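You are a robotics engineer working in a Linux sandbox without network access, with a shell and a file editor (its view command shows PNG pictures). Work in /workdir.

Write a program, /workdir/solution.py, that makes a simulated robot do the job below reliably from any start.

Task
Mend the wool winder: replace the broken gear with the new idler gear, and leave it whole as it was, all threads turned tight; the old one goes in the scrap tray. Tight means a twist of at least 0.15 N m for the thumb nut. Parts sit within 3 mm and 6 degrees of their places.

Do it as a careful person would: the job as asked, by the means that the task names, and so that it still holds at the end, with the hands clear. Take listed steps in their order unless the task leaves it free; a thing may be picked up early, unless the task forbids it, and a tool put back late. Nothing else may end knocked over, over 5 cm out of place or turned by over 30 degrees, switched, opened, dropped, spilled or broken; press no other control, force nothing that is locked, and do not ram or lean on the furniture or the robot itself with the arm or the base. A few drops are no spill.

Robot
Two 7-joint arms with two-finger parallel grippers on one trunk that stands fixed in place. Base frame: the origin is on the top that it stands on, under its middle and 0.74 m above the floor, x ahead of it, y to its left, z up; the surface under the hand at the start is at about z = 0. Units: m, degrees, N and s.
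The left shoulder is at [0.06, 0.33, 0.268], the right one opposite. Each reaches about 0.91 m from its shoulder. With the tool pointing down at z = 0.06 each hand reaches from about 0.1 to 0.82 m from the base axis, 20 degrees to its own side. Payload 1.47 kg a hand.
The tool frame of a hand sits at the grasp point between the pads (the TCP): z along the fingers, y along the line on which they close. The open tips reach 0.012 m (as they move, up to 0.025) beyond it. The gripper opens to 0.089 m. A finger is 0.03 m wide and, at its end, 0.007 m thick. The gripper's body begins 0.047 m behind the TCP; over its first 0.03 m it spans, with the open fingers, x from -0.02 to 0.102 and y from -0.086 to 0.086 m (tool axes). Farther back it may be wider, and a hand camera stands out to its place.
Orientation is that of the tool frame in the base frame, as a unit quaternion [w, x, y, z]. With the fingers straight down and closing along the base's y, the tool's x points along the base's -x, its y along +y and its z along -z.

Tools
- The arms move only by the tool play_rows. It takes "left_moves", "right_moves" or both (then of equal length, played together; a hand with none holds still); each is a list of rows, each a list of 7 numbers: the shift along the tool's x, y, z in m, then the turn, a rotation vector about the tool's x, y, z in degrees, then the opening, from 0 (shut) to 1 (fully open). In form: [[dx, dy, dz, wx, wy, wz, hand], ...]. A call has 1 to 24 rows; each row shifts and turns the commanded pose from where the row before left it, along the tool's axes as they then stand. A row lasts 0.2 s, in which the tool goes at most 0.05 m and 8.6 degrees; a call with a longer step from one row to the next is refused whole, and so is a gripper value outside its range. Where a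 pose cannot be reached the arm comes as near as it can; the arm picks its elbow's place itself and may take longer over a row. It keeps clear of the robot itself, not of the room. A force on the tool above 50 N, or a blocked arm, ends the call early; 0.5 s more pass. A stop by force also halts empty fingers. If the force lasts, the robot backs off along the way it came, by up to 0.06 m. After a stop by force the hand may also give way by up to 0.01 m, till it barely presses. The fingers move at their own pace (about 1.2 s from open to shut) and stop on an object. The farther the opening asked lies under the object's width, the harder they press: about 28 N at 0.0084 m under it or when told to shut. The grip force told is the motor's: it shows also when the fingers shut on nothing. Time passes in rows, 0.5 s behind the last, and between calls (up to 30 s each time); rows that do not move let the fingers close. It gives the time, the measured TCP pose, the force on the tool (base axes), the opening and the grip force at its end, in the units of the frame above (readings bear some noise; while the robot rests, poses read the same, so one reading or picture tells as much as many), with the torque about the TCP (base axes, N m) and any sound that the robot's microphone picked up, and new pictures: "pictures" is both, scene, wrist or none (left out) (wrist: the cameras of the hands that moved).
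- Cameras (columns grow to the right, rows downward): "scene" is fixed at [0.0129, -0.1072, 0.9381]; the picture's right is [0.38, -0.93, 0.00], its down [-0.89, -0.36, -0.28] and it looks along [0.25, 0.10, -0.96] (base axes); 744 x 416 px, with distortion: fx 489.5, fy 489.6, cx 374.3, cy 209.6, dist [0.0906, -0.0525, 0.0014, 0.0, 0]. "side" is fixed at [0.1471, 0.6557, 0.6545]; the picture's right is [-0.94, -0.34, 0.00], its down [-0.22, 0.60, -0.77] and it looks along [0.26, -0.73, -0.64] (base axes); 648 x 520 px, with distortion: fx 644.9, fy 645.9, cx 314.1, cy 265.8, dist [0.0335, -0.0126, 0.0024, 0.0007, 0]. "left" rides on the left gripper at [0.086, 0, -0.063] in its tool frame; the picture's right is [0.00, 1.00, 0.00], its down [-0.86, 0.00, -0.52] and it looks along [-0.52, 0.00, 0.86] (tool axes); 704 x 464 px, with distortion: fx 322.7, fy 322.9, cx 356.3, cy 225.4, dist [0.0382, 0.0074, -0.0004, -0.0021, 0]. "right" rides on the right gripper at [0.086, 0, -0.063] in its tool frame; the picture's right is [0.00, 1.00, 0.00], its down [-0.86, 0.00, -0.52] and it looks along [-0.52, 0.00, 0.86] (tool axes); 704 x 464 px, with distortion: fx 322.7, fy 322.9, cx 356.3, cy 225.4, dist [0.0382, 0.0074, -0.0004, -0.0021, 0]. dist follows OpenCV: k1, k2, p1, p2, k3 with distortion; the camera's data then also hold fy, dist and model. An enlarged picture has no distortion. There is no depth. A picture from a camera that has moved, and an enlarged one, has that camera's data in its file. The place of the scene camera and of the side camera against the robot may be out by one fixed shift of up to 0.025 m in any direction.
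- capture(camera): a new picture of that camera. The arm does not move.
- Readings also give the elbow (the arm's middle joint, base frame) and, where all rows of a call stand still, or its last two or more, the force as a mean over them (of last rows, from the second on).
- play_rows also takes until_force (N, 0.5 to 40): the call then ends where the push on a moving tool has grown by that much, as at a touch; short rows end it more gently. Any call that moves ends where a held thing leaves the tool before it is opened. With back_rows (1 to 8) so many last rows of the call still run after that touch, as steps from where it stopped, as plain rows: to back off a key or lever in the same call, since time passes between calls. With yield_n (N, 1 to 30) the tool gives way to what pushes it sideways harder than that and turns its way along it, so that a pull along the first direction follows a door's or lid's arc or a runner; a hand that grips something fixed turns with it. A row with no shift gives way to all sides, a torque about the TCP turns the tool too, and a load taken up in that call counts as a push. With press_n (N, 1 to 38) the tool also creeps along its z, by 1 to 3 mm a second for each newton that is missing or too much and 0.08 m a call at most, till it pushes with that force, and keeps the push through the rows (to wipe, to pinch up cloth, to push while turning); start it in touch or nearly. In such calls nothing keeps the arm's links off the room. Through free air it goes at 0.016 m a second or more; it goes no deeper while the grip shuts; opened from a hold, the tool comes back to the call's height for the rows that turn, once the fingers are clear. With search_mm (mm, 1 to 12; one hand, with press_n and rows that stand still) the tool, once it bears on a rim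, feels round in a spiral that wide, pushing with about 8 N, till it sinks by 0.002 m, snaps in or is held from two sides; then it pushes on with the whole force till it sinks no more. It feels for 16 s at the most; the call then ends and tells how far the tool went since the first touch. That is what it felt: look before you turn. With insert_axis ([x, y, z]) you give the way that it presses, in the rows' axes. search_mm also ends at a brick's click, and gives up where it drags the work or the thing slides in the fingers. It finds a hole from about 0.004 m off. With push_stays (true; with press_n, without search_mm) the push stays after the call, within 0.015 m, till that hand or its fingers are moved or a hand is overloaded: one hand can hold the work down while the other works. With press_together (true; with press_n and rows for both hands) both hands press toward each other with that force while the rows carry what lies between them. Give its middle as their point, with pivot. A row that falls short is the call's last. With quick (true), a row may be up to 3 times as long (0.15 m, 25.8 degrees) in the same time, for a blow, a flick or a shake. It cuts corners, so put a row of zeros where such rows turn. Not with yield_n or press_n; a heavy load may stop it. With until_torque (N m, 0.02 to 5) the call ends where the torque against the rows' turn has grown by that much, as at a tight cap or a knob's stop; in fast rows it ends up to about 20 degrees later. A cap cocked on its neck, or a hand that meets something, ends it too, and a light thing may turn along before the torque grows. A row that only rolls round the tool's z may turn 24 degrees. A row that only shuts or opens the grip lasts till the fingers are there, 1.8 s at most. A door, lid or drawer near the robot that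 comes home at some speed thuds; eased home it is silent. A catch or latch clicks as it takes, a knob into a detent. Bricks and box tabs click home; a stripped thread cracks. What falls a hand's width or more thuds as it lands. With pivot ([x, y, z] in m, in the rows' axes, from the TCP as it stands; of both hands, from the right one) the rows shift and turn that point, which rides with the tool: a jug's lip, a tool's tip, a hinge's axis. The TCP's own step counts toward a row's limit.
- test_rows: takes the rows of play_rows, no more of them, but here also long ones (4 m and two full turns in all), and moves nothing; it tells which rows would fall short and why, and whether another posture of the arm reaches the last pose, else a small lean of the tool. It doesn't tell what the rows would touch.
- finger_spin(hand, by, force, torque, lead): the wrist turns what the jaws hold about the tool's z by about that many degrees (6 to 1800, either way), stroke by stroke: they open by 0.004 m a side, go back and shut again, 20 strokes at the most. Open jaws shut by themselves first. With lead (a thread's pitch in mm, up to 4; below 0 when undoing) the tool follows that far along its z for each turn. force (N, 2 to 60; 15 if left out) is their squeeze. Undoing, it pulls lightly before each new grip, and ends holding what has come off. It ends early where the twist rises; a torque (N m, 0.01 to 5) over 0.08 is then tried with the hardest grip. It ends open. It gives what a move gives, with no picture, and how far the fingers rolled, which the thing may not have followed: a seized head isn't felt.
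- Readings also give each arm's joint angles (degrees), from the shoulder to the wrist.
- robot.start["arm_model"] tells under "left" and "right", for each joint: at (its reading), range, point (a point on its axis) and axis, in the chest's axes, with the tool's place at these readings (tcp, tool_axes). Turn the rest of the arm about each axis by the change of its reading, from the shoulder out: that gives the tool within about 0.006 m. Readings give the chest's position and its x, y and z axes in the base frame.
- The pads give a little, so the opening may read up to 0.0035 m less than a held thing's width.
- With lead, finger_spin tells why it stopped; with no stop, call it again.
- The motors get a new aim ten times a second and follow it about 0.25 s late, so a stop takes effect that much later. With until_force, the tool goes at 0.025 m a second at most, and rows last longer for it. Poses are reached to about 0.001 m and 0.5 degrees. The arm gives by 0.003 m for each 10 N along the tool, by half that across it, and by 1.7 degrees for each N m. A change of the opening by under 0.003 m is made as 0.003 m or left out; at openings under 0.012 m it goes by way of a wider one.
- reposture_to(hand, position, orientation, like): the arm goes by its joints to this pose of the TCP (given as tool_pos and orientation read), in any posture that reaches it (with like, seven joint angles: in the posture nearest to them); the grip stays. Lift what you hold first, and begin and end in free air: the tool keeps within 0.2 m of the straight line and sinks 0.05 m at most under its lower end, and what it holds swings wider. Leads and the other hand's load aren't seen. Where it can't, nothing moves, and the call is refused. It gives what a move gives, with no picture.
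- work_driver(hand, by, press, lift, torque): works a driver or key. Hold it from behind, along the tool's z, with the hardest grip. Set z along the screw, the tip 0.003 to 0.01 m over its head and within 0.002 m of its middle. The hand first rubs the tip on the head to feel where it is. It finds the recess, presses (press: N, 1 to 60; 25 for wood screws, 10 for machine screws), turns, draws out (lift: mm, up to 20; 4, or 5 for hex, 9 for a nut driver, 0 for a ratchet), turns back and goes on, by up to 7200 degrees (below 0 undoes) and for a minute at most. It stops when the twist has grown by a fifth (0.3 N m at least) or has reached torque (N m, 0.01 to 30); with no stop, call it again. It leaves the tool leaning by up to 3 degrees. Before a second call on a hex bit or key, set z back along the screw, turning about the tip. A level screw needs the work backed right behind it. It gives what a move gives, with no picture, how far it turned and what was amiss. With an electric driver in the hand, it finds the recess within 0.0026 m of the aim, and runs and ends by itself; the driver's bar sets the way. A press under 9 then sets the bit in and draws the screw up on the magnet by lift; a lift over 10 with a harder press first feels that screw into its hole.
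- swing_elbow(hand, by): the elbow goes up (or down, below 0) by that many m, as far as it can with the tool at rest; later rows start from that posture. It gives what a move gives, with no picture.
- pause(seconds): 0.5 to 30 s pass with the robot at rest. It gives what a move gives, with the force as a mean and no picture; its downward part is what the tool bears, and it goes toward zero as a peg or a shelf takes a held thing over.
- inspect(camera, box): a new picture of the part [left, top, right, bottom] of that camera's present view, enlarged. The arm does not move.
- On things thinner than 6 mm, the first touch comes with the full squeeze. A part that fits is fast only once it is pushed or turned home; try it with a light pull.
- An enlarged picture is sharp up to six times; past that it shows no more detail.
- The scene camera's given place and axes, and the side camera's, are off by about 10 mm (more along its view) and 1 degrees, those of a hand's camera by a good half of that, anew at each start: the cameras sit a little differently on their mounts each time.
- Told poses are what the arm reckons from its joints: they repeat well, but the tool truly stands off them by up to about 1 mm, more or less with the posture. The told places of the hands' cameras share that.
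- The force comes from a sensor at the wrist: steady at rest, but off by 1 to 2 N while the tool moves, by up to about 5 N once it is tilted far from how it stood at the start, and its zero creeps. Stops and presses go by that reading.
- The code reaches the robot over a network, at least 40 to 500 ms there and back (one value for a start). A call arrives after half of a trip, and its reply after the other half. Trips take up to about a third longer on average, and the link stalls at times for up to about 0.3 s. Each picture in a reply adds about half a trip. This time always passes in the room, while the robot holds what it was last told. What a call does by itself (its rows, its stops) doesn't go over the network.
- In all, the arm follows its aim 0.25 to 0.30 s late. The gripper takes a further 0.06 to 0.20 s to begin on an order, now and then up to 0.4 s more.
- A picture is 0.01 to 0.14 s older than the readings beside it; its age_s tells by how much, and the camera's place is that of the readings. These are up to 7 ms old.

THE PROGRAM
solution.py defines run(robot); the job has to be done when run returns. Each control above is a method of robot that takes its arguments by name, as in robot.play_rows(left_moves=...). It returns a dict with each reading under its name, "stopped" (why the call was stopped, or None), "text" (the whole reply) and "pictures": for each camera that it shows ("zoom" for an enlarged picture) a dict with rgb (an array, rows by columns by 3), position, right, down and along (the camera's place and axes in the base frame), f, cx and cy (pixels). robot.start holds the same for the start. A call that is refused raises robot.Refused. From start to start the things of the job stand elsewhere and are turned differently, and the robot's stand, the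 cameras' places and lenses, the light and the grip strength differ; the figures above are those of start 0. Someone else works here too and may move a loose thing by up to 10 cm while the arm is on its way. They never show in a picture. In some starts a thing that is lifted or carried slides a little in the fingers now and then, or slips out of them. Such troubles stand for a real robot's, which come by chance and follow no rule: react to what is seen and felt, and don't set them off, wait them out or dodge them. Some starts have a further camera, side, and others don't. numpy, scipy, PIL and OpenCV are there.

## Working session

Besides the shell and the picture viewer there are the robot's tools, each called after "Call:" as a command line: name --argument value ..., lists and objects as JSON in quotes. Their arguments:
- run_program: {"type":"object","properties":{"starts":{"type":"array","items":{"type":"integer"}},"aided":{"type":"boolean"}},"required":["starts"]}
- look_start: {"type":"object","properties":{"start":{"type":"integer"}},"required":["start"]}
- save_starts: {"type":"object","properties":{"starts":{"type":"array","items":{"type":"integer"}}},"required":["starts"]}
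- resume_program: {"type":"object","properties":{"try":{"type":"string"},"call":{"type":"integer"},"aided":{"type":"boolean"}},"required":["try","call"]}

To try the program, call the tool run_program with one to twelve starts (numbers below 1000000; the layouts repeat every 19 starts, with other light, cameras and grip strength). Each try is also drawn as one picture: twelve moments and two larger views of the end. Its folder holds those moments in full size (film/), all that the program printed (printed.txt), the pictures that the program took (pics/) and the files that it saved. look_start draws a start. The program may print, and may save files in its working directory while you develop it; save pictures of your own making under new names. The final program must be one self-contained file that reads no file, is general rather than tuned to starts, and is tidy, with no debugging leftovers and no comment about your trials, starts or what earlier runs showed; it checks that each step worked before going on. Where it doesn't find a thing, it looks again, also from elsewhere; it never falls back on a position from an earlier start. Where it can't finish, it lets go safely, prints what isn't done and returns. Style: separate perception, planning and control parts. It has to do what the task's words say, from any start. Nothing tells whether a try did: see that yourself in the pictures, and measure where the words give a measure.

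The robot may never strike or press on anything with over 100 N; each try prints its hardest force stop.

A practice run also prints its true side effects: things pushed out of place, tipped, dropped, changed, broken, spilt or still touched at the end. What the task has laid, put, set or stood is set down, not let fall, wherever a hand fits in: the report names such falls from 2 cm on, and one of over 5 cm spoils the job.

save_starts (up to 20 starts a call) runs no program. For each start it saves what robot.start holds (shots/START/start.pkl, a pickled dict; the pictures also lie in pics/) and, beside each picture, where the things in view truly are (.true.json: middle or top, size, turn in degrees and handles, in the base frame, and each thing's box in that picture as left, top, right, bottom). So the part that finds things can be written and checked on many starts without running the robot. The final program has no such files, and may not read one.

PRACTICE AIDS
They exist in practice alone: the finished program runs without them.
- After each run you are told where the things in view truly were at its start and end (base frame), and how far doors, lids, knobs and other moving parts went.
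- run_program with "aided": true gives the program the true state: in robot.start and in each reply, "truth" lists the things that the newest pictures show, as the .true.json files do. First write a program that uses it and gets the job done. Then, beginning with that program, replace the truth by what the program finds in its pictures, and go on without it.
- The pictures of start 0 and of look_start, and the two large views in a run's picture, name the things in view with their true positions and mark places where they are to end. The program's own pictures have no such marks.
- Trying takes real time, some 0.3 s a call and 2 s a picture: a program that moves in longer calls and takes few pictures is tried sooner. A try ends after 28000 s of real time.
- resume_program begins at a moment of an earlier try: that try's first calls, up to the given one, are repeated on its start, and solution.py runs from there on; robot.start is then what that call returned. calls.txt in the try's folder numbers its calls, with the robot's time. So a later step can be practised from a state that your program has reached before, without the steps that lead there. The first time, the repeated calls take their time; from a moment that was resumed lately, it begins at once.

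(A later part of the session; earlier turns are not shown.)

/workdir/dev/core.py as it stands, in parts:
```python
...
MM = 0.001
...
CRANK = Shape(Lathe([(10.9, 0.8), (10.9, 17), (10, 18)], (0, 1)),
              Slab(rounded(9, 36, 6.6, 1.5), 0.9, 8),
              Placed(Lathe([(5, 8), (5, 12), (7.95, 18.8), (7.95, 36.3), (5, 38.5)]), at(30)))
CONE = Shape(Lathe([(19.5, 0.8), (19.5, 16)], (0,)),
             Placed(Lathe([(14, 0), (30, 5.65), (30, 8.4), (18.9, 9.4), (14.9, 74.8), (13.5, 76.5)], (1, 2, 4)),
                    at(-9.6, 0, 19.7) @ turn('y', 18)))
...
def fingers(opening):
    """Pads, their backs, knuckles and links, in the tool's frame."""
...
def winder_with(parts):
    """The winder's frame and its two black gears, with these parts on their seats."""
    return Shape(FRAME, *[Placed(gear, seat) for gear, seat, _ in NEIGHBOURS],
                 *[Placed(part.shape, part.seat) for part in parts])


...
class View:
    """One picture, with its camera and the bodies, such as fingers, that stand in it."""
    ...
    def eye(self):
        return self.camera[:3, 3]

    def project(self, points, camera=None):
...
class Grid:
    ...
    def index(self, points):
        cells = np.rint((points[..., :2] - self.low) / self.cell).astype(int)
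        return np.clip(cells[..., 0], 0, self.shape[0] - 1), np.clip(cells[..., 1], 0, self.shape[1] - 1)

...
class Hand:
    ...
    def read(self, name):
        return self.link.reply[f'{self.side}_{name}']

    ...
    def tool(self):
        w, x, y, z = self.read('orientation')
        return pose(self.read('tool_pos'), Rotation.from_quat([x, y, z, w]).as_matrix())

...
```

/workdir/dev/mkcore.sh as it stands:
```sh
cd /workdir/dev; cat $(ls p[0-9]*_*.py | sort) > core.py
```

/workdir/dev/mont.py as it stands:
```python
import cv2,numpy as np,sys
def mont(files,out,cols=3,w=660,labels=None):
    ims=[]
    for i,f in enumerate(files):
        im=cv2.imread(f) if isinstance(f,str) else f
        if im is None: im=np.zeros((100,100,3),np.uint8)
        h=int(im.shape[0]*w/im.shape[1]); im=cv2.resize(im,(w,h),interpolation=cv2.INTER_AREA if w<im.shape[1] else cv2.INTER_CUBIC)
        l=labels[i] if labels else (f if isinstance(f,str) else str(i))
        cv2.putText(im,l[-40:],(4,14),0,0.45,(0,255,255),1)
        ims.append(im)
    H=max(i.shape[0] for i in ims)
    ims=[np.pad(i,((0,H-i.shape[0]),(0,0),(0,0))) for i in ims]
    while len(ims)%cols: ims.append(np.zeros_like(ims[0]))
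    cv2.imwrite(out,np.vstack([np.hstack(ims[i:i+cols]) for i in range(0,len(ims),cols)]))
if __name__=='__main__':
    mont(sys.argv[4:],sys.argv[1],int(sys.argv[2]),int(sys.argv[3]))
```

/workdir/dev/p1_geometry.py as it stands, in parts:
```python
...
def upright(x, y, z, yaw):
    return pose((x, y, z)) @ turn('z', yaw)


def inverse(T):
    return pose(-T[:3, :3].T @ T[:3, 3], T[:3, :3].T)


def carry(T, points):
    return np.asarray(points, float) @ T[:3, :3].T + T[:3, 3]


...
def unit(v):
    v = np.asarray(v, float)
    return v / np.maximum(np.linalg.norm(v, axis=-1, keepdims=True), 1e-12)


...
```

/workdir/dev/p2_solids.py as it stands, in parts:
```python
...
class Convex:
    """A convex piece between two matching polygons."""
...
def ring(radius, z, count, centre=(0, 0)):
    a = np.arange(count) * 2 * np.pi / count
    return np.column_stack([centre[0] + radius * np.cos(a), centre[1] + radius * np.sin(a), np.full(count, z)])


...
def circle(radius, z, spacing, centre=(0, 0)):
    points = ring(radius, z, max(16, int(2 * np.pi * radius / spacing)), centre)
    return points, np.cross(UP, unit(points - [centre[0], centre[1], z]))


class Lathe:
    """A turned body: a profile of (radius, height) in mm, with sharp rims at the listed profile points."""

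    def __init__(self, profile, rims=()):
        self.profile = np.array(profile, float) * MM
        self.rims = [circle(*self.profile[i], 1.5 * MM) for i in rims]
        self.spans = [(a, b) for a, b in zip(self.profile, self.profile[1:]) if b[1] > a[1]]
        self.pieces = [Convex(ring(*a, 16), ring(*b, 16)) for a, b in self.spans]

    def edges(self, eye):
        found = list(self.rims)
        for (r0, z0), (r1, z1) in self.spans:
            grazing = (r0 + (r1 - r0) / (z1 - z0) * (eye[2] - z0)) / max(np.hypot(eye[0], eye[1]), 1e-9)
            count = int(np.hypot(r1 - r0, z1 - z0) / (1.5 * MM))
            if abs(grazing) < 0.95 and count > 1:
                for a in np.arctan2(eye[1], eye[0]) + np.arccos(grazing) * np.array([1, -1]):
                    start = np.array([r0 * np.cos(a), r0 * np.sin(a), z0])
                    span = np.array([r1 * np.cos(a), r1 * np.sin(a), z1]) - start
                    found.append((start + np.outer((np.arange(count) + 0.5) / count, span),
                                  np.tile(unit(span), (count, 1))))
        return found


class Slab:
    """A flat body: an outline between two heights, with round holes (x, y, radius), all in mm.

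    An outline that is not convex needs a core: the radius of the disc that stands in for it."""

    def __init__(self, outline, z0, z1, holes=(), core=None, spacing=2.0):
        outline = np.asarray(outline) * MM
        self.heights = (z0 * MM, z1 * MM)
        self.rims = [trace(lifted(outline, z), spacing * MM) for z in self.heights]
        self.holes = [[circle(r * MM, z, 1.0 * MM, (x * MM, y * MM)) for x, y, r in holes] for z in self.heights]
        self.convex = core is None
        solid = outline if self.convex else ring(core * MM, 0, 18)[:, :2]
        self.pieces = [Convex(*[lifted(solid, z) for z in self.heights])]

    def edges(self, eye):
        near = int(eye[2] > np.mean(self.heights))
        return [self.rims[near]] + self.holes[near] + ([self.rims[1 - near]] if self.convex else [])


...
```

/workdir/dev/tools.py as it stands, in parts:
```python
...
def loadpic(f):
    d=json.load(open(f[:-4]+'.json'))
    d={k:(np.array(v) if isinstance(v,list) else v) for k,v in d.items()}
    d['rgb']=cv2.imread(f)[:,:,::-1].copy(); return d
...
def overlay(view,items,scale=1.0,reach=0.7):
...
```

```bash
cd /workdir; cut -c1-260 runs/018_start0/log.txt | head -95; ls runs/018_start0/pics/*.png | tr '\n' ' '
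```

```text
=== step 0 look over the bench call 0 real 0 cpu 0
#1 1s survey/set_opening l (358.60 156.80 367.20 | 0.0 0.0 -0.1) F [-0.2 -0.2  0. ] Tz 0.000 w 88.8/0 j3 -23 j7 -139
#2 2s survey/set_opening r (363.10 -145.90 387.40 | 0.1 -0.0 0.2) F [0.1 0.  0. ] Tz 0.000 w 88.8/0 j3 -24 j7 -138
#3 3s survey/reposture l (358.40 156.40 399.30 | 0.0 0.0 -0.1) F [ 0.   0.3 -0.4] Tz 0.000 w 88.8/0 j3 -22 j7 -140
#4 6s survey/reposture l (270.00 520.20 399.70 | -0.2 0.1 -179.9) F [ 0.  -0.2 -0.3] Tz -0.010 w 88.8/0 j3 -1 j7 -41
#5 8s survey/reposture r (363.30 -145.80 400.20 | 0.1 -0.0 0.2) F [ 0.1  0.1 -0.1] Tz -0.010 w 88.8/0 j3 -24 j7 -139
#6 9s survey/reposture r (329.80 -99.80 399.70 | -0.3 -0.1 -30.3) F [0.  0.1 0.2] Tz 0.000 w 88.8/0 j3 0 j7 -109
#7 12s survey/_find_winder/overlook/travel/go r (234.50 5.40 362.60 | 0.3 21.9 -19.5) F [-0.1  0.   0. ] Tz 0.000 w 88.8/0 j3 2 j7 -113
#8 survey/_find_winder/overlook/look capture right 
    cand winder [(0.77, 364, -10, 0, 90, 0), (0.25, 260, -222, 0, 150, 0), (0.19, -88, -6, 0, 180, 0)] 1.0s
    rec winder OK (360.86 -6.49 11.91 | 0.7 -0.3 89.5) d [-3.54  3.11 11.91  0.34  0.69 -0.46] score 0.83 n 1139 tint 0.80 mid [361.73 -13.34  88.18] TRUE [365.  -3.  24.] yaw -90.0 tilt 0
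#9 16s survey/calibrate/travel/go r (243.10 10.60 318.70 | 0.1 0.1 -8.1) F [-0.1 -0.1  0.1] Tz 0.000 w 88.8/0 j3 10 j7 -113
#10 survey/calibrate/look capture right 
#11 20s survey/calibrate/travel/go r (377.90 112.60 318.40 | 0.0 -0.2 -97.7) F [-0.1 -0.2  0. ] Tz 0.000 w 88.8/0 j3 12 j7 -26
#12 survey/calibrate/look capture right 
#13 24s survey/calibrate/travel/go r (479.90 -13.10 318.40 | 0.0 -0.1 177.3) F [ 0.1 -0.1 -0.1] Tz 0.000 w 88.8/0 j3 -0 j7 40
#14 survey/calibrate/look capture right 
#15 28s survey/calibrate/travel/go r (384.80 -123.30 317.90 | -0.2 0.0 101.8) F [0.1 0.  0. ] Tz 0.000 w 88.8/0 j3 -2 j7 111
#16 survey/calibrate/look capture right 
    fit winder (363.76 -2.70 0.00 | 0.0 -0.0 90.0) score 0.89 n 4255 mount [ 3.39 -5.95 12.35 -0.7   0.05 -0.29]
#17 35s survey/overlook/travel/go r (263.20 -238.00 362.40 | -0.2 18.0 -101.6) F [0.3 0.  0.4] Tz 0.010 w 88.8/0 j3 -27 j7 -25
#18 37s survey/overlook/travel/go r (234.60 -265.50 362.70 | 0.1 22.0 -64.1) F [ 0.1 -0.2 -0.1] Tz -0.010 w 88.8/0 j3 -33 j7 -51
#19 survey/overlook/look capture right 
    cand new gear [(0.44, 201, -228, 0, 5, 0), (0.44, 264, -212, 0, 15, 0), (0.42, 185, -166, 0, 10, 0)] 0.2s
#20 survey/spot/measure/look inspect right [285, 140, 402, 217]
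    rec new gear NO (201.74 -228.37 -0.00 | 0.0 -0.0 2.0) d [ 0.3  -0.65 -0.    0.   -0.   -2.98] score 0.07 n 164 tint 0.94 mid [ 201.74 -228.37    6.  ] TRUE [249. 238.   6.] yaw 18.0 tilt 0
#21 survey/spot/measure/look inspect right [332, 150, 450, 228]
    rec new gear NO (264.50 -211.29 0.00 | -0.0 0.0 22.8) d [ 0.41  0.77  0.   -0.    0.    7.84] score 0.09 n 164 tint 0.90 mid [ 264.5  -211.29    6.  ] TRUE [249. 238.   6.] yaw 18.0 tilt 0
#22 survey/spot/measure/look inspect right [294, 90, 411, 168]
    rec new gear NO (184.55 -165.82 -0.00 | -0.0 0.0 7.6) d [-0.2   0.3  -0.   -0.    0.   -2.44] score 0.06 n 164 tint 0.91 mid [ 184.55 -165.82    6.  ] TRUE [249. 238.   6.] yaw 18.0 tilt 0
    cand scrap tray [(0.96, 225, -190, 0, 15, 0), (0.56, 68, -325, 0, 75, 0), (0.43, 559, -112, 0, 75, 0)] 0.2s
#23 survey/spot/measure/look inspect right [280, 98, 466, 220]
    rec scrap tray OK (223.98 -189.33 0.00 | 0.0 -0.0 14.7) d [-0.91  0.92  0.    0.   -0.   -0.32] score 0.73 n 252 tint 1.00 mid [ 223.98 -189.33    9.  ] TRUE [ 225. -190.    9.] yaw -75.0 tilt 0
#24 45s survey/overlook/travel/go r (406.80 146.50 362.10 | 0.0 22.1 -27.7) F [-0.1 -0.1 -0.1] Tz -0.010 w 88.8/0 j3 -22 j7 -109
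#25 survey/overlook/look capture right 
    cand new gear [(0.63, 248, 240, 0, 5, 0), (0.4, 699, 406, 0, 5, 0), (0.39, 545, 409, 0, 10, 0)] 0.2s
#26 survey/spot/measure/look inspect right [303, 30, 420, 107]
    rec new gear OK (248.76 239.84 -0.00 | -0.0 -0.0 -1.8) d [ 0.95 -0.47 -0.    0.   -0.   -6.81] score 0.88 n 164 tint 0.95 mid [248.76 239.84   6.  ] TRUE [249. 238.   6.] yaw 18.0 tilt 0
=== step 1 take off the cone call 26 real 65 cpu 4
#27 49s lay_aside/take/take_off/set_opening r (406.90 146.40 362.10 | 0.0 22.1 -27.7) F [-0.2 -0.1 -0.4] Tz -0.010 w 50.8/0 j3 -22 j7 -109
#28 53s lay_aside/take/take_off/travel/go r (364.20 -35.40 185.50 | -0.1 -0.1 -89.8) F [0.1 0.  0.1] Tz 0.010 w 50.8/0 j3 -29 j7 -43
#29 lay_aside/take/take_off/sight_winder/look inspect right [137, 66, 564, 348]
    fit winder (363.78 -2.71 0.60 | 0.0 0.0 90.0) score 0.92 n 651 mount 
#30 55s lay_aside/take/take_off/come_down/go r (363.60 -35.50 174.90 | -0.1 -0.1 -90.3) F [0.1 0.  0. ] Tz 0.010 w 50.8/0 j3 -29 j7 -43
#31 58s lay_aside/take/take_off/come_down/go r (364.00 -35.30 126.20 | -0.1 -0.1 -89.8) F [0.1 0.  0. ] Tz 0.000 w 50.8/0 j3 -28 j7 -46
#32 60s lay_aside/take/take_off/close_on/set_opening r (364.00 -35.30 126.30 | -0.1 -0.1 -89.8) F [0.  0.1 0.2] Tz 0.000 w 35.1/25 j3 -28 j7 -46
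#33 62s lay_aside/take/take_off/go r (363.40 -35.60 146.00 | 0.0 0.2 -89.8) F [ 0.   0.2 -0.6] Tz 0.000 w 35.1/25 j3 -28 j7 -45 heard: pop
#34 lay_aside/set_down/first_in_reach/reaches test_rows every row is in reach
#35 65s lay_aside/set_down/travel/go r (174.10 8.50 110.00 | 0.0 0.0 -89.8) F [ 0.1  0.1 -0.4] Tz 0.000 w 35.1/25 j3 -13 j7 -16
#36 lay_aside/set_down/lower_onto/sight_load/look inspect right [108, 160, 569, 464]
    rec cone OK (173.90 5.74 40.90 | -0.4 -0.2 90.7) d [-0.24  0.14  0.6   0.14 -0.39  0.66] score 0.85 n 176 tint 0.98 mid [173.59   1.2   89.6 ] TRUE [174.   1.  88.] yaw -90.0 tilt 1
#37 68s lay_aside/set_down/lower_onto/go r (174.60 9.20 73.80 | -0.5 -0.3 -90.3) F [ 0.1 -0.1 -0.3] Tz 0.010 w 35.1/25 j3 -13 j7 -18
#38 70s lay_aside/set_down/lower_onto/feel_down r (174.60 9.80 70.00 | -0.6 -0.3 -90.3) F [0.1 0.  0.5] Tz 0.010 w 35.1/25 j3 -12 j7 -18 TOUCH
#39 72s lay_aside/set_down/lower_onto/let_go/set_opening r (174.60 9.80 70.00 | -0.6 -0.3 -90.3) F [0.  0.1 0. ] Tz 0.010 w 44.0/0 j3 -12 j7 -18
#40 73s lay_aside/set_down/lower_onto/let_go/go r (174.30 9.30 130.30 | -0.6 -0.3 -90.3) F [ 0.   0.2 -0.1] Tz 0.000 w 44.0/0 j3 -11 j7 -16
=== step 2 take off the crank call 40 real 103 cpu 4
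#41 75s lay_aside/take/take_off/set_opening r (174.40 9.40 130.20 | -0.6 -0.3 -90.3) F [ 0.   0.2 -0.1] Tz 0.000 w 37.9/0 j3 -11 j7 -16
#42 78s lay_aside/take/take_off/travel/go r (363.50 45.40 145.60 | 0.2 0.0 -90.2) F [-0.1  0.  -0.2] Tz 0.010 w 37.9/0 j3 -20 j7 -41
#43 lay_aside/take/take_off/sight_winder/look inspect right [158, 77, 541, 329]
    fit winder (364.00 -3.11 0.45 | 0.0 0.0 90.0) score 0.89 n 625 mount 
#44 80s lay_aside/take/take_off/come_down/go r (364.10 44.70 136.00 | 0.2 -0.1 -90.2) F [ 0.1  0.  -0.1] Tz 0.000 w 37.9/0 j3 -20 j7 -42
#45 83s lay_aside/take/take_off/come_down/go r (364.20 45.30 85.00 | -0.1 0.2 -89.8) F [0. 0. 0.] Tz 0.010 w 37.9/0 j3 -21 j7 -46
#46 84s lay_aside/take/take_off/close_on/set_opening r (364.20 45.40 85.20 | -0.1 0.2 -89.8) F [-0.1  0.   0.2] Tz -0.010 w 22.0/26 j3 -21 j7 -46
#47 87s lay_aside/take/take_off/go r (364.20 45.10 104.80 | -0.1 0.2 -89.8) F [-0.1 -0.1 -0.4] Tz -0.010 w 22.0/26 j3 -22 j7 -45 heard: pop
#48 lay_aside/set_down/first_in_reach/reaches test_rows every row is in reach
#49 90s lay_aside/set_down/travel/go r (258.20 66.10 67.40 | -0.3 0.0 -89.7) F [ 0.  -0.2 -0.2] Tz 0.000 w 22.0/26 j3 -15 j7 -31
#50 lay_aside/set_down/lower_onto/sight_load/look inspect right [169, 194, 512, 420]
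    rec crank NO (258.00 65.21 42.16 | 0.0 1.3 91.6) d [-0.08 -0.58  1.52 -1.09 -0.26  1.42] score 0.59 n 93 tint 0.08 mid [257.63  79.19  61.48] TRUE [258.  80.  59.] yaw -90.0 tilt 1
PRINT Setback: the crank doesn't show in the fingers.
#51 93s back_off r (258.00 66.40 117.30 | -0.3 0.0 -89.7) F [-0.1  0.1 -0.3] Tz -0.010 w 22.0/26 j3 -15 j7 -28
#52 lay_aside/set_down/first_in_reach/reaches test_rows every row is in reach
#53 95s lay_aside/set_down/travel/go r (257.80 66.40 66.20 | 0.2 0.2 -89.8) F [-0.2  0.1 -0.1] Tz 0.000 w 22.0/26 j3 -18 j7 -31
#54 lay_aside/set_down/lower_onto/sight_load/look inspect right [169, 194, 512, 420]
    rec crank NO (257.78 65.38 41.06 | -0.5 0.9 91.1) d [-0.13 -0.78  1.62 -0.81 -0.24  1.15] score 0.58 n 91 tint 0.08 mid [257.35  79.21  60.49] TRUE [258.  80.  59.] yaw -90.0 tilt 1
PRINT Setback: the crank doesn't show in the fingers.
#55 99s back_off r (258.10 66.00 116.90 | 0.2 0.2 -89.7) F [-0.1  0.  -0.3] Tz 0.000 w 22.0/26 j3 -18 j7 -28
#56 lay_aside/set_down/first_in_reach/reaches test_rows every row is in reach
#57 101s lay_aside/set_down/travel/go r (257.90 65.60 65.80 | -0.2 0.4 -90.3) F [-0.2  0.  -0.3] Tz 0.000 w 22.0/26 j3 -17 j7 -31
#58 lay_aside/set_down/lower_onto/sight_load/look inspect right [169, 194, 512, 420]
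    rec crank NO (257.71 65.10 40.75 | 0.0 0.6 90.2) d [-0.11 -0.38  1.72 -0.75 -0.18  0.68] score 0.60 n 91 tint 0.08 mid [257.67  78.83  60.26] TRUE [258.  79.  58.] yaw -91.0 tilt 1
PRINT Setback: the crank doesn't show in the fingers.
#59 104s back_off r (257.90 66.40 116.90 | -0.2 0.4 -90.2) F [-0.2  0.  -0.3] Tz 0.000 w 22.0/26 j3 -17 j7 -28
#60 lay_aside/set_down/first_in_reach/reaches test_rows every row is in reach
#61 106s lay_aside/set_down/travel/go r (258.10 66.50 65.80 | -0.2 0.4 -89.8) F [ 0.   0.1 -0.1] Tz 0.000 w 22.0/26 j3 -15 j7 -31
#62 lay_aside/set_down/lower_onto/sight_load/look inspect right [168, 194, 512, 420]
    rec crank NO (257.91 65.49 40.62 | -0.0 0.7 90.9) d [-0.11 -0.89  1.58 -0.88 -0.2   0.88] score 0.61 n 91 tint 0.08 mid [257.69  79.26  60.1 ] TRUE [258.  80.  58.] yaw -90.0 tilt 0
PRINT Setback: the crank doesn't show in the fingers.
#63 110s back_off r (257.90 66.20 116.20 | -0.2 0.4 -89.8) F [ 0.   0.  -0.2] Tz -0.010 w 22.0/25 j3 -15 j7 -28
#64 lay_aside/set_down/first_in_reach/reaches test_rows every row is in reach
#65 112s lay_aside/set_down/travel/go r (258.30 66.00 66.20 | 0.1 0.2 -89.8) F [-0.1  0.  -0.2] Tz 0.000 w 22.0/26 j3 -18 j7 -31
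#66 lay_aside/set_down/lower_onto/sight_load/look inspect right [169, 194, 512, 420]
    rec crank NO (258.28 65.31 40.81 | -0.4 1.2 91.5) d [-0.09 -0.49  1.37 -1.19 -0.23  1.47] score 0.60 n 93 tint 0.08 mid [257.8   79.23  60.17] TRUE [258.  79.  58.] yaw -90.0 tilt 1
PRINT Setback: the crank doesn't show in the fingers.
runs/018_start0/pics/000_left.png runs/018_start0/pics/000_right.png runs/018_start0/pics/000_scene.png runs/018_start0/pics/000_side.png runs/018_start0/pics/010_right.png runs/018_start0/pics/012_right.png runs/018_start0/pics/015_right.png runs/018_start0/pics/017_right.png runs/018_start0/pics/020_right.png runs/018_start0/pics/024_right.png runs/018_start0/pics/025_zoom.png runs/018_start0/pics/026_zoom.png runs/018_start0/pics/027_zoom.png runs/018_start0/pics/028_zoom.png runs/018_start0/pics/031_right.png runs/018_start0/pics/033_zoom.png runs/018_start0/pics/037_zoom.png runs/018_start0/pics/046_zoom.png runs/018_start0/pics/055_zoom.png runs/018_start0/pics/064_zoom.png runs/018_start0/pics/069_zoom.png runs/018_start0/pics/074_zoom.png runs/018_start0/pics/079_zoom.png runs/018_start0/pics/083_zoom.png 
```

```bash
cd /workdir; p=runs/018_start0/pics; python3 dev/mont.py dev/m.png 3 660 $p/033_zoom.png $p/037_zoom.png $p/046_zoom.png $p/055_zoom.png $p/064_zoom.png runs/018_start0/chart01.png; cat $p/064_zoom.json | tr -d ' \n'
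```

```text
{"position":[0.2573,0.1522,0.1314],"right":[1.0,0.0052,-0.0058],"down":[0.0074,-0.8558,0.5171],"along":[-0.0023,-0.5171,-0.8559],"f":666.3,"cx":382.3,"cy":64.7,"age_s":0.018}
```

View /workdir/dev/m.png

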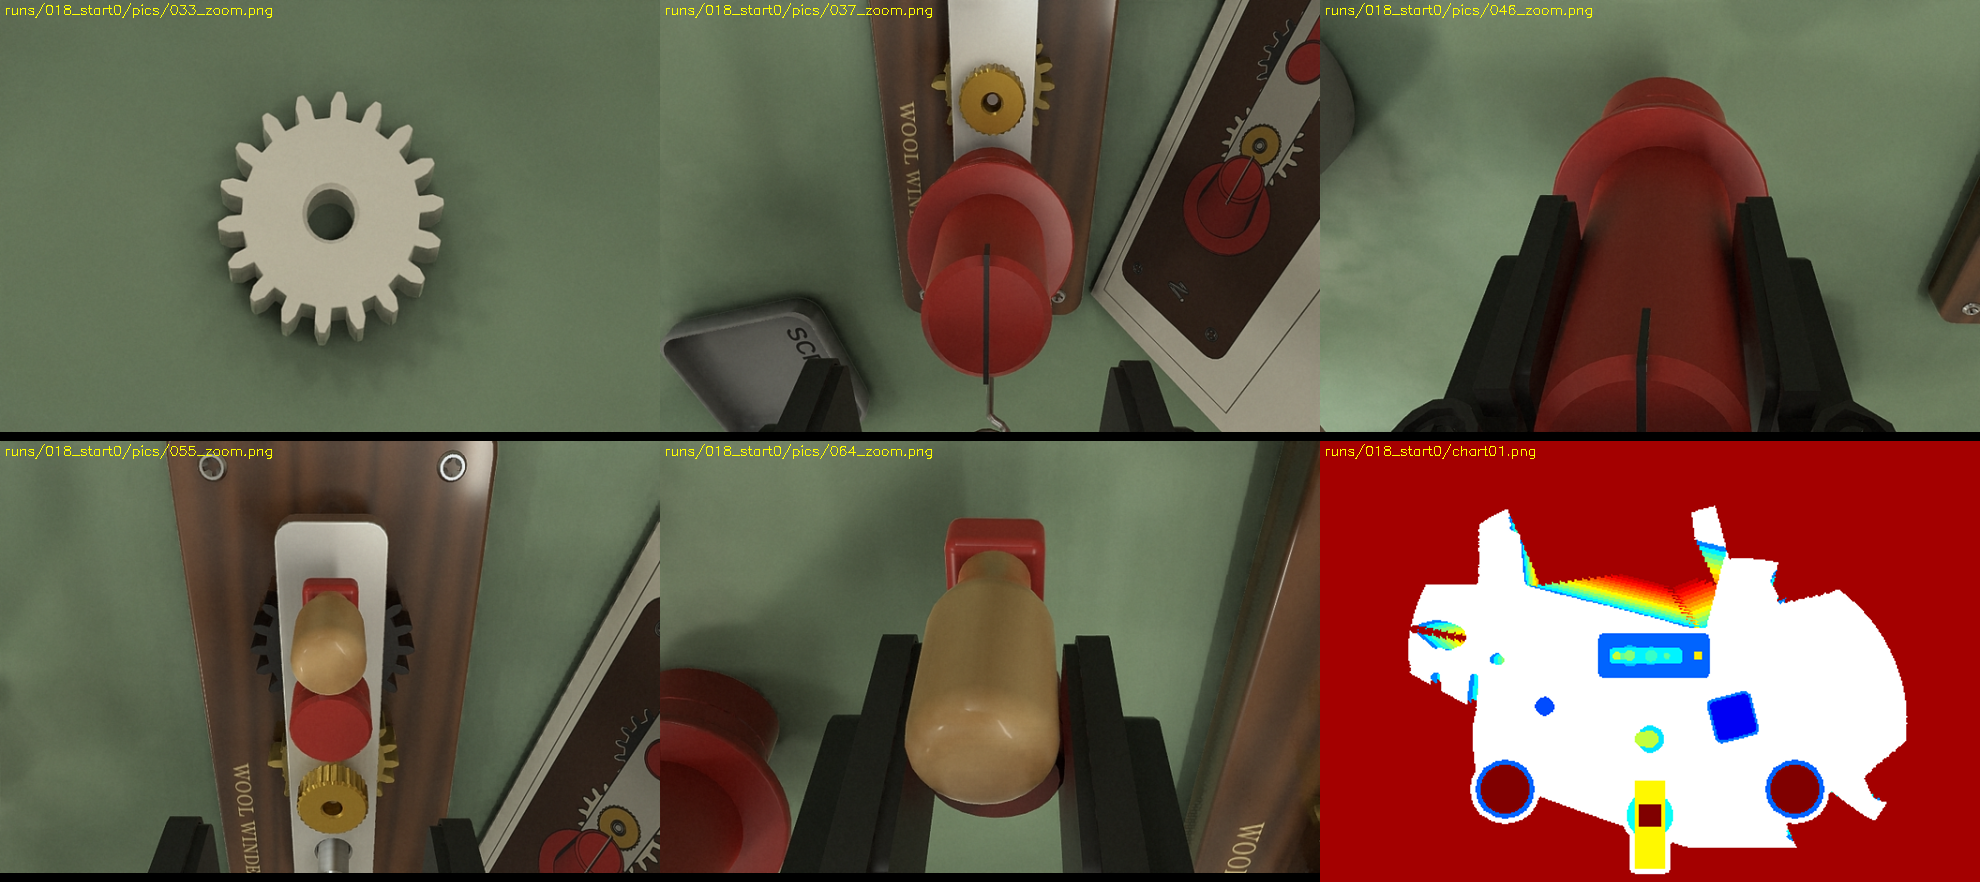

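```bash
cd /workdir; cat > dev/ov.py <<'E'
import sys,pickle; sys.path.insert(0,'/workdir/dev')
from tools import *; from core import *; import core
from harness import fmt
np.set_printoptions(suppress=True,precision=2,linewidth=200)
def job_of(run,name='state_end.pkl'): return pickle.load(open(f'/workdir/runs/{run}/{name}','rb'))
def view_of(run,n,job,side=0,width=None):
    f=glob.glob(f'/workdir/runs/{run}/pics/{n:03d}_*.png')[0]; h=job.crew.hands[side]
    v=View(loadpic(f),h.mount); v.tool=v.told@inverse(h.camera)
    if width is not None: v.blockers=[(fingers(width).pieces,v.tool,0.002)]
    return v
def wire(im,v,pieces,T,scale=1,col=(255,255,0)):
    for p in pieces:
        px=(v.project(carry(T,p.corners))+.5)*scale-.5
        cv2.polylines(im,[cv2.convexHull(np.int32(px*16))],True,col,1,cv2.LINE_AA,4)
E
cat > dev/t9.py <<'E'
from ov import *
run='018_start0'; job=job_of(run); P=job.bench.parts
out=[]
v=view_of(run,64,job,0,0.022); T=v.tool@inverse(P[1].grip); im=overlay(v,[(CRANK,T)],1.4); wire(im,v,fingers(0.022).pieces[:4],v.tool,1.4); out.append(im)
v=view_of(run,55,job,0,0.038); W=upright(.364,-.00311,.00045,90); out.append(overlay(v,[(winder_with(P[1:5]),W)],1.4))
v=view_of(run,46,job,0,0.035); T=v.tool@inverse(P[0].grip); im=overlay(v,[(CONE,T)],1.4); out.append(im)
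v=view_of(run,37,job,0,0.051); W=upright(.36378,-.00271,.0006,90); out.append(overlay(v,[(winder_with(P[:5]),W)],1.4))
out=[cv2.resize(o,(986,650)) for o in out]
cv2.imwrite('/workdir/dev/m.png',np.vstack([np.hstack(out[:2]),np.hstack(out[2:])]))
E
cd dev; python3 t9.py; ls ../runs/01[3-6]_start0/pics/*zoom*.png ../runs/00[2-5]_start0/pics/*zoom*.png | tr '\n' ' '
```

```text
../runs/002_start0/pics/001_zoom.png ../runs/002_start0/pics/011_zoom.png ../runs/002_start0/pics/012_zoom.png ../runs/003_start0/pics/004_zoom.png ../runs/003_start0/pics/005_zoom.png ../runs/003_start0/pics/007_zoom.png ../runs/003_start0/pics/008_zoom.png ../runs/003_start0/pics/009_zoom.png ../runs/003_start0/pics/013_zoom.png ../runs/003_start0/pics/014_zoom.png ../runs/003_start0/pics/017_zoom.png ../runs/013_start0/pics/023_zoom.png ../runs/013_start0/pics/024_zoom.png ../runs/013_start0/pics/025_zoom.png ../runs/015_start0/pics/005_zoom.png ../runs/015_start0/pics/007_zoom.png ../runs/015_start0/pics/010_zoom.png ../runs/015_start0/pics/012_zoom.png 
```

View /workdir/dev/m.png

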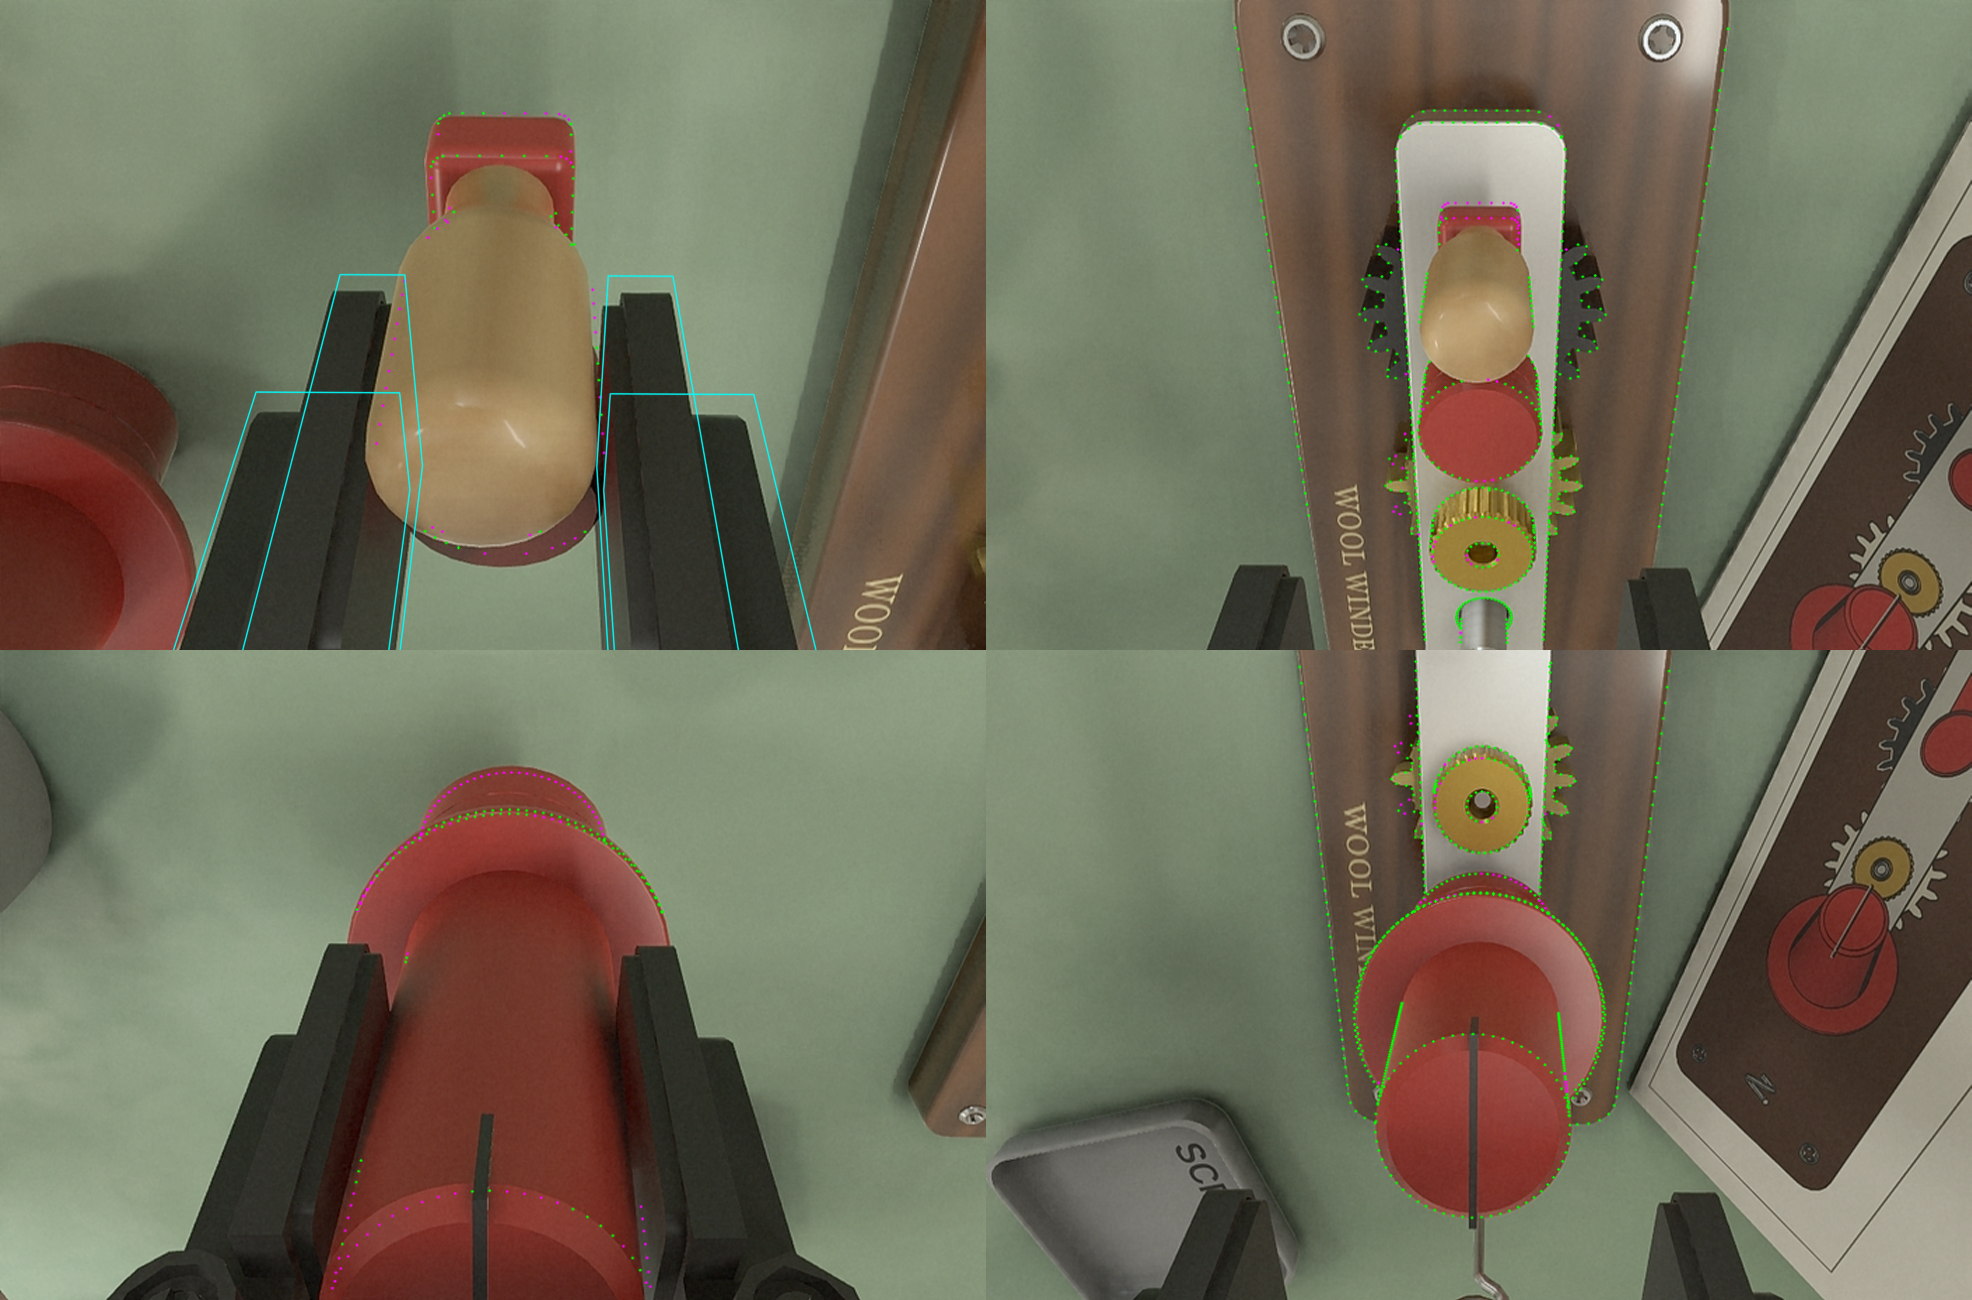

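```bash
cd /workdir/dev; python3 - <<'E'
s=open('p2_solids.py').read()
a=s.index('class Lathe:'); b=s.index('class Slab:')
s=s[:a]+'''class Lathe:
    """A turned body: a profile of (radius, height) in mm, with sharp rims at the listed profile points."""

    def __init__(self, profile, rims=()):
        self.profile = np.array(profile, float) * MM
        self.rings = [(circle(r, z, np.clip(r / 10, 0.7 * MM, 1.5 * MM)), i in rims)
                      for i, (r, z) in enumerate(self.profile)]
        self.spans = [(a, b) for a, b in zip(self.profile, self.profile[1:]) if b[1] > a[1]]
        self.pieces = [Convex(ring(*a, 16), ring(*b, 16)) for a, b in self.spans]

    def edges(self, eye):
        return self._rims(eye) + self._flanks(eye)

    def _rims(self, eye):
        """Sharp rims, and the stretches of the others where the surface turns away from the eye."""
        slopes = np.vstack([(1, 0), np.diff(self.profile, axis=0), (-1, 0)])
        found = []
        for ((points, directions), sharp), below, above in zip(self.rings, slopes, slopes[1:]):
            outward = ((eye - points)[:, :2] * unit(points[:, :2])).sum(axis=1)
            facing = [dz * outward > dr * (eye[2] - points[0, 2]) for dr, dz in (below, above)]
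            bulges = below[0] * above[1] > below[1] * above[0]
            keep = sharp | (bulges & (facing[0] != facing[1]))
            found.append((points[keep], directions[keep]))
        return found

    def _flanks(self, eye):
        found = []
        for (r0, z0), (r1, z1) in self.spans:
            grazing = (r0 + (r1 - r0) / (z1 - z0) * (eye[2] - z0)) / max(np.hypot(eye[0], eye[1]), 1e-9)
            count = int(np.hypot(r1 - r0, z1 - z0) / (1.5 * MM))
            if abs(grazing) < 0.95 and count:
                for a in np.arctan2(eye[1], eye[0]) + np.arccos(grazing) * np.array([1, -1]):
                    start = np.array([r0 * np.cos(a), r0 * np.sin(a), z0])
                    span = np.array([r1 * np.cos(a), r1 * np.sin(a), z1]) - start
                    found.append((start + np.outer((np.arange(count) + 0.5) / count, span),
                                  np.tile(unit(span), (count, 1))))
        return found


'''+s[b:]
open('p2_solids.py','w').write(s)
E
sh mkcore.sh; cd ..; python3 dev/mont.py dev/m.png 4 490 runs/002_start0/pics/*zoom.png runs/003_start0/pics/*zoom.png runs/013_start0/pics/023_zoom.png; cat dev/joint.py; cat dev/t4.py
```

```text
import sys,time,pickle; sys.path.insert(0,'/workdir/dev')
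from tools import *; from core import *; from mont import mont
import shapes_param as sp
np.set_printoptions(suppress=True,precision=4,linewidth=160)
def joint(scenes,P,names,mount,reaches,spread=None,fitmount=True,verbose=True):
    """scenes: list of (view, fn(P)->[(name,T)]) ; names: params to fit"""
    P=dict(P); P0=dict(P); spread=spread or {}
    sig=np.array([spread.get(n,3.0) for n in names]+list(MOUNT_PLAY*(1.5 if fitmount else 1e-4)))
    m0=mount.step.copy() if not fitmount else np.zeros(6)
    for reach in reaches:
        S=sp.make(P); M=[]
        for v,fn in scenes:
            its=[(n,T) for n,T in fn(P)]
            for i,(n,T) in enumerate(its):
                m=Match(v,S[n],T,[(S[a],b) for j,(a,b) in enumerate(its) if j!=i],reach*MM)
                if len(m.points): M.append((v,fn,i,m,len(S[n].edges(carry(inverse(T),v.eye))[0])))
        def res(P,step,S=None,same=False):
            S=S or sp.make(P); out=[]
            for v,fn,i,m,cnt in M:
                n,T=fn(P)[i]; cam=v.told@nudged(np.eye(4),step) if v.mount is mount else v.camera
                pts=m.points
                if not same:
                    e=S[n].edges(carry(inverse(T),v.eye))[0]
                    if len(e)==cnt: pts=e[m.index]
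                out.append(((v.project(carry(T,pts),cam)-m.targets)*m.normals).sum(1)/m.noise)
            return np.concatenate(out)
        r=res(P,mount.step,S,True); J=[]
        for n in names:
            Q=dict(P);Q[n]+=0.002; j=(res(Q,mount.step)-r)/0.002; j[np.abs(j)>60]=0; J.append(j)
        for k in range(6):
            d=np.zeros(6); d[k]=PROBE[k]; J.append((res(P,mount.step+d,S,True)-r)/PROBE[k])
        J=np.array(J).T
        st=np.concatenate([m.strength for *_,m,c in M]); tol=np.concatenate([np.full(len(m.points),max(1.2,0.3*reach*MM*m.scale/m.noise)) for *_,m,c in M])
        x=np.concatenate([[P[n]-P0[n] for n in names],mount.step-m0]); ch=np.zeros(len(x))
        for _ in range(10):
            w=st/(1+((r+J@ch)/tol)**2)**2/(2*tol)**2
            ch=-np.linalg.solve(J.T@(J*w[:,None])+np.diag(sig**-2.),J.T@(w*r)+x*sig**-2.)
        for n,c in zip(names,ch): P[n]+=c
        mount.step=mount.step+ch[-6:]
        if verbose: print(reach,'score %.3f'%np.mean(st*(np.abs(r)<2.5)),mount.step*[1e3,1e3,1e3,1,1,1])
    return P
from joint import *
def WW(P): return upright(0.365+P['W_x']*MM,-0.003+P['W_y']*MM,P['W_z']*MM,90)
P1,step=pickle.load(open('dev/P1.pkl','rb')); P=dict(sp.P0); P.update(P1); P.update(c_ax=36,s_r2=5.5,s_rt=4.3,t_r2=5,t_rt=3.8,yaw_b=0)
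mount=Mount(); mount.step=step
def V(f,w=0.0888):
    p=loadpic('runs/'+f+'.png'); return View(p,mount,fingers_of(p,w))
v8=[V('008_start0/pics/%s'%n,0.06) for n in ('170_zoom','173_zoom','175_zoom')]
vg=V('009_start0/pics/197_zoom',0.06); vp=V('008_start0/pics/168_zoom',0.05); v150=V('008_start0/pics/150_zoom',0.05)
fn=lambda P:[(n,WW(P)@sp.seat(P,n)) for n in('base','gear','drive','spindle','shafts')]
fp=lambda P:[(n,WW(P)@sp.seat(P,n)) for n in('base','plate','shafts')]
fg=lambda P:[('gear',upright(0.249+P['G_x']*MM,0.238+P['G_y']*MM,P['W_z']*MM,18+P['G_a']))]
sc=[(v,fn) for v in v8]+[(vg,fg),(v150,fp)]
t=time.time()
P=joint(sc,P,'W_x W_y yaw_b yaw_d yaw_t G_x G_y G_a l_x0 l_x1'.split(),mount,(3,2,1.5),fitmount=False,spread=dict(yaw_d=10,yaw_t=10,yaw_b=10))
names=[k for k in P if k[:2] in('g_','D_','T_','u_','l_','s_','t_','G_','ya')]+['W_x','W_y','d_x']
P=joint(sc,P,names,mount,(1.5,1,1,0.7,0.5),spread={k:1.0 for k in names}|dict(g_z=0.1,yaw_d=5,yaw_t=5),fitmount=False)
print(time.time()-t)
print({k:round(float(P[k]),2) for k in names})
pickle.dump((P,mount.step),open('dev/P2.pkl','wb'))
S=sp.make(P)
mont([overlay(v,[(S[n],T) for n,T in f(P)],1.4,0.5) for v,f in sc[:4]],'dev/m.png',2,985)
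```

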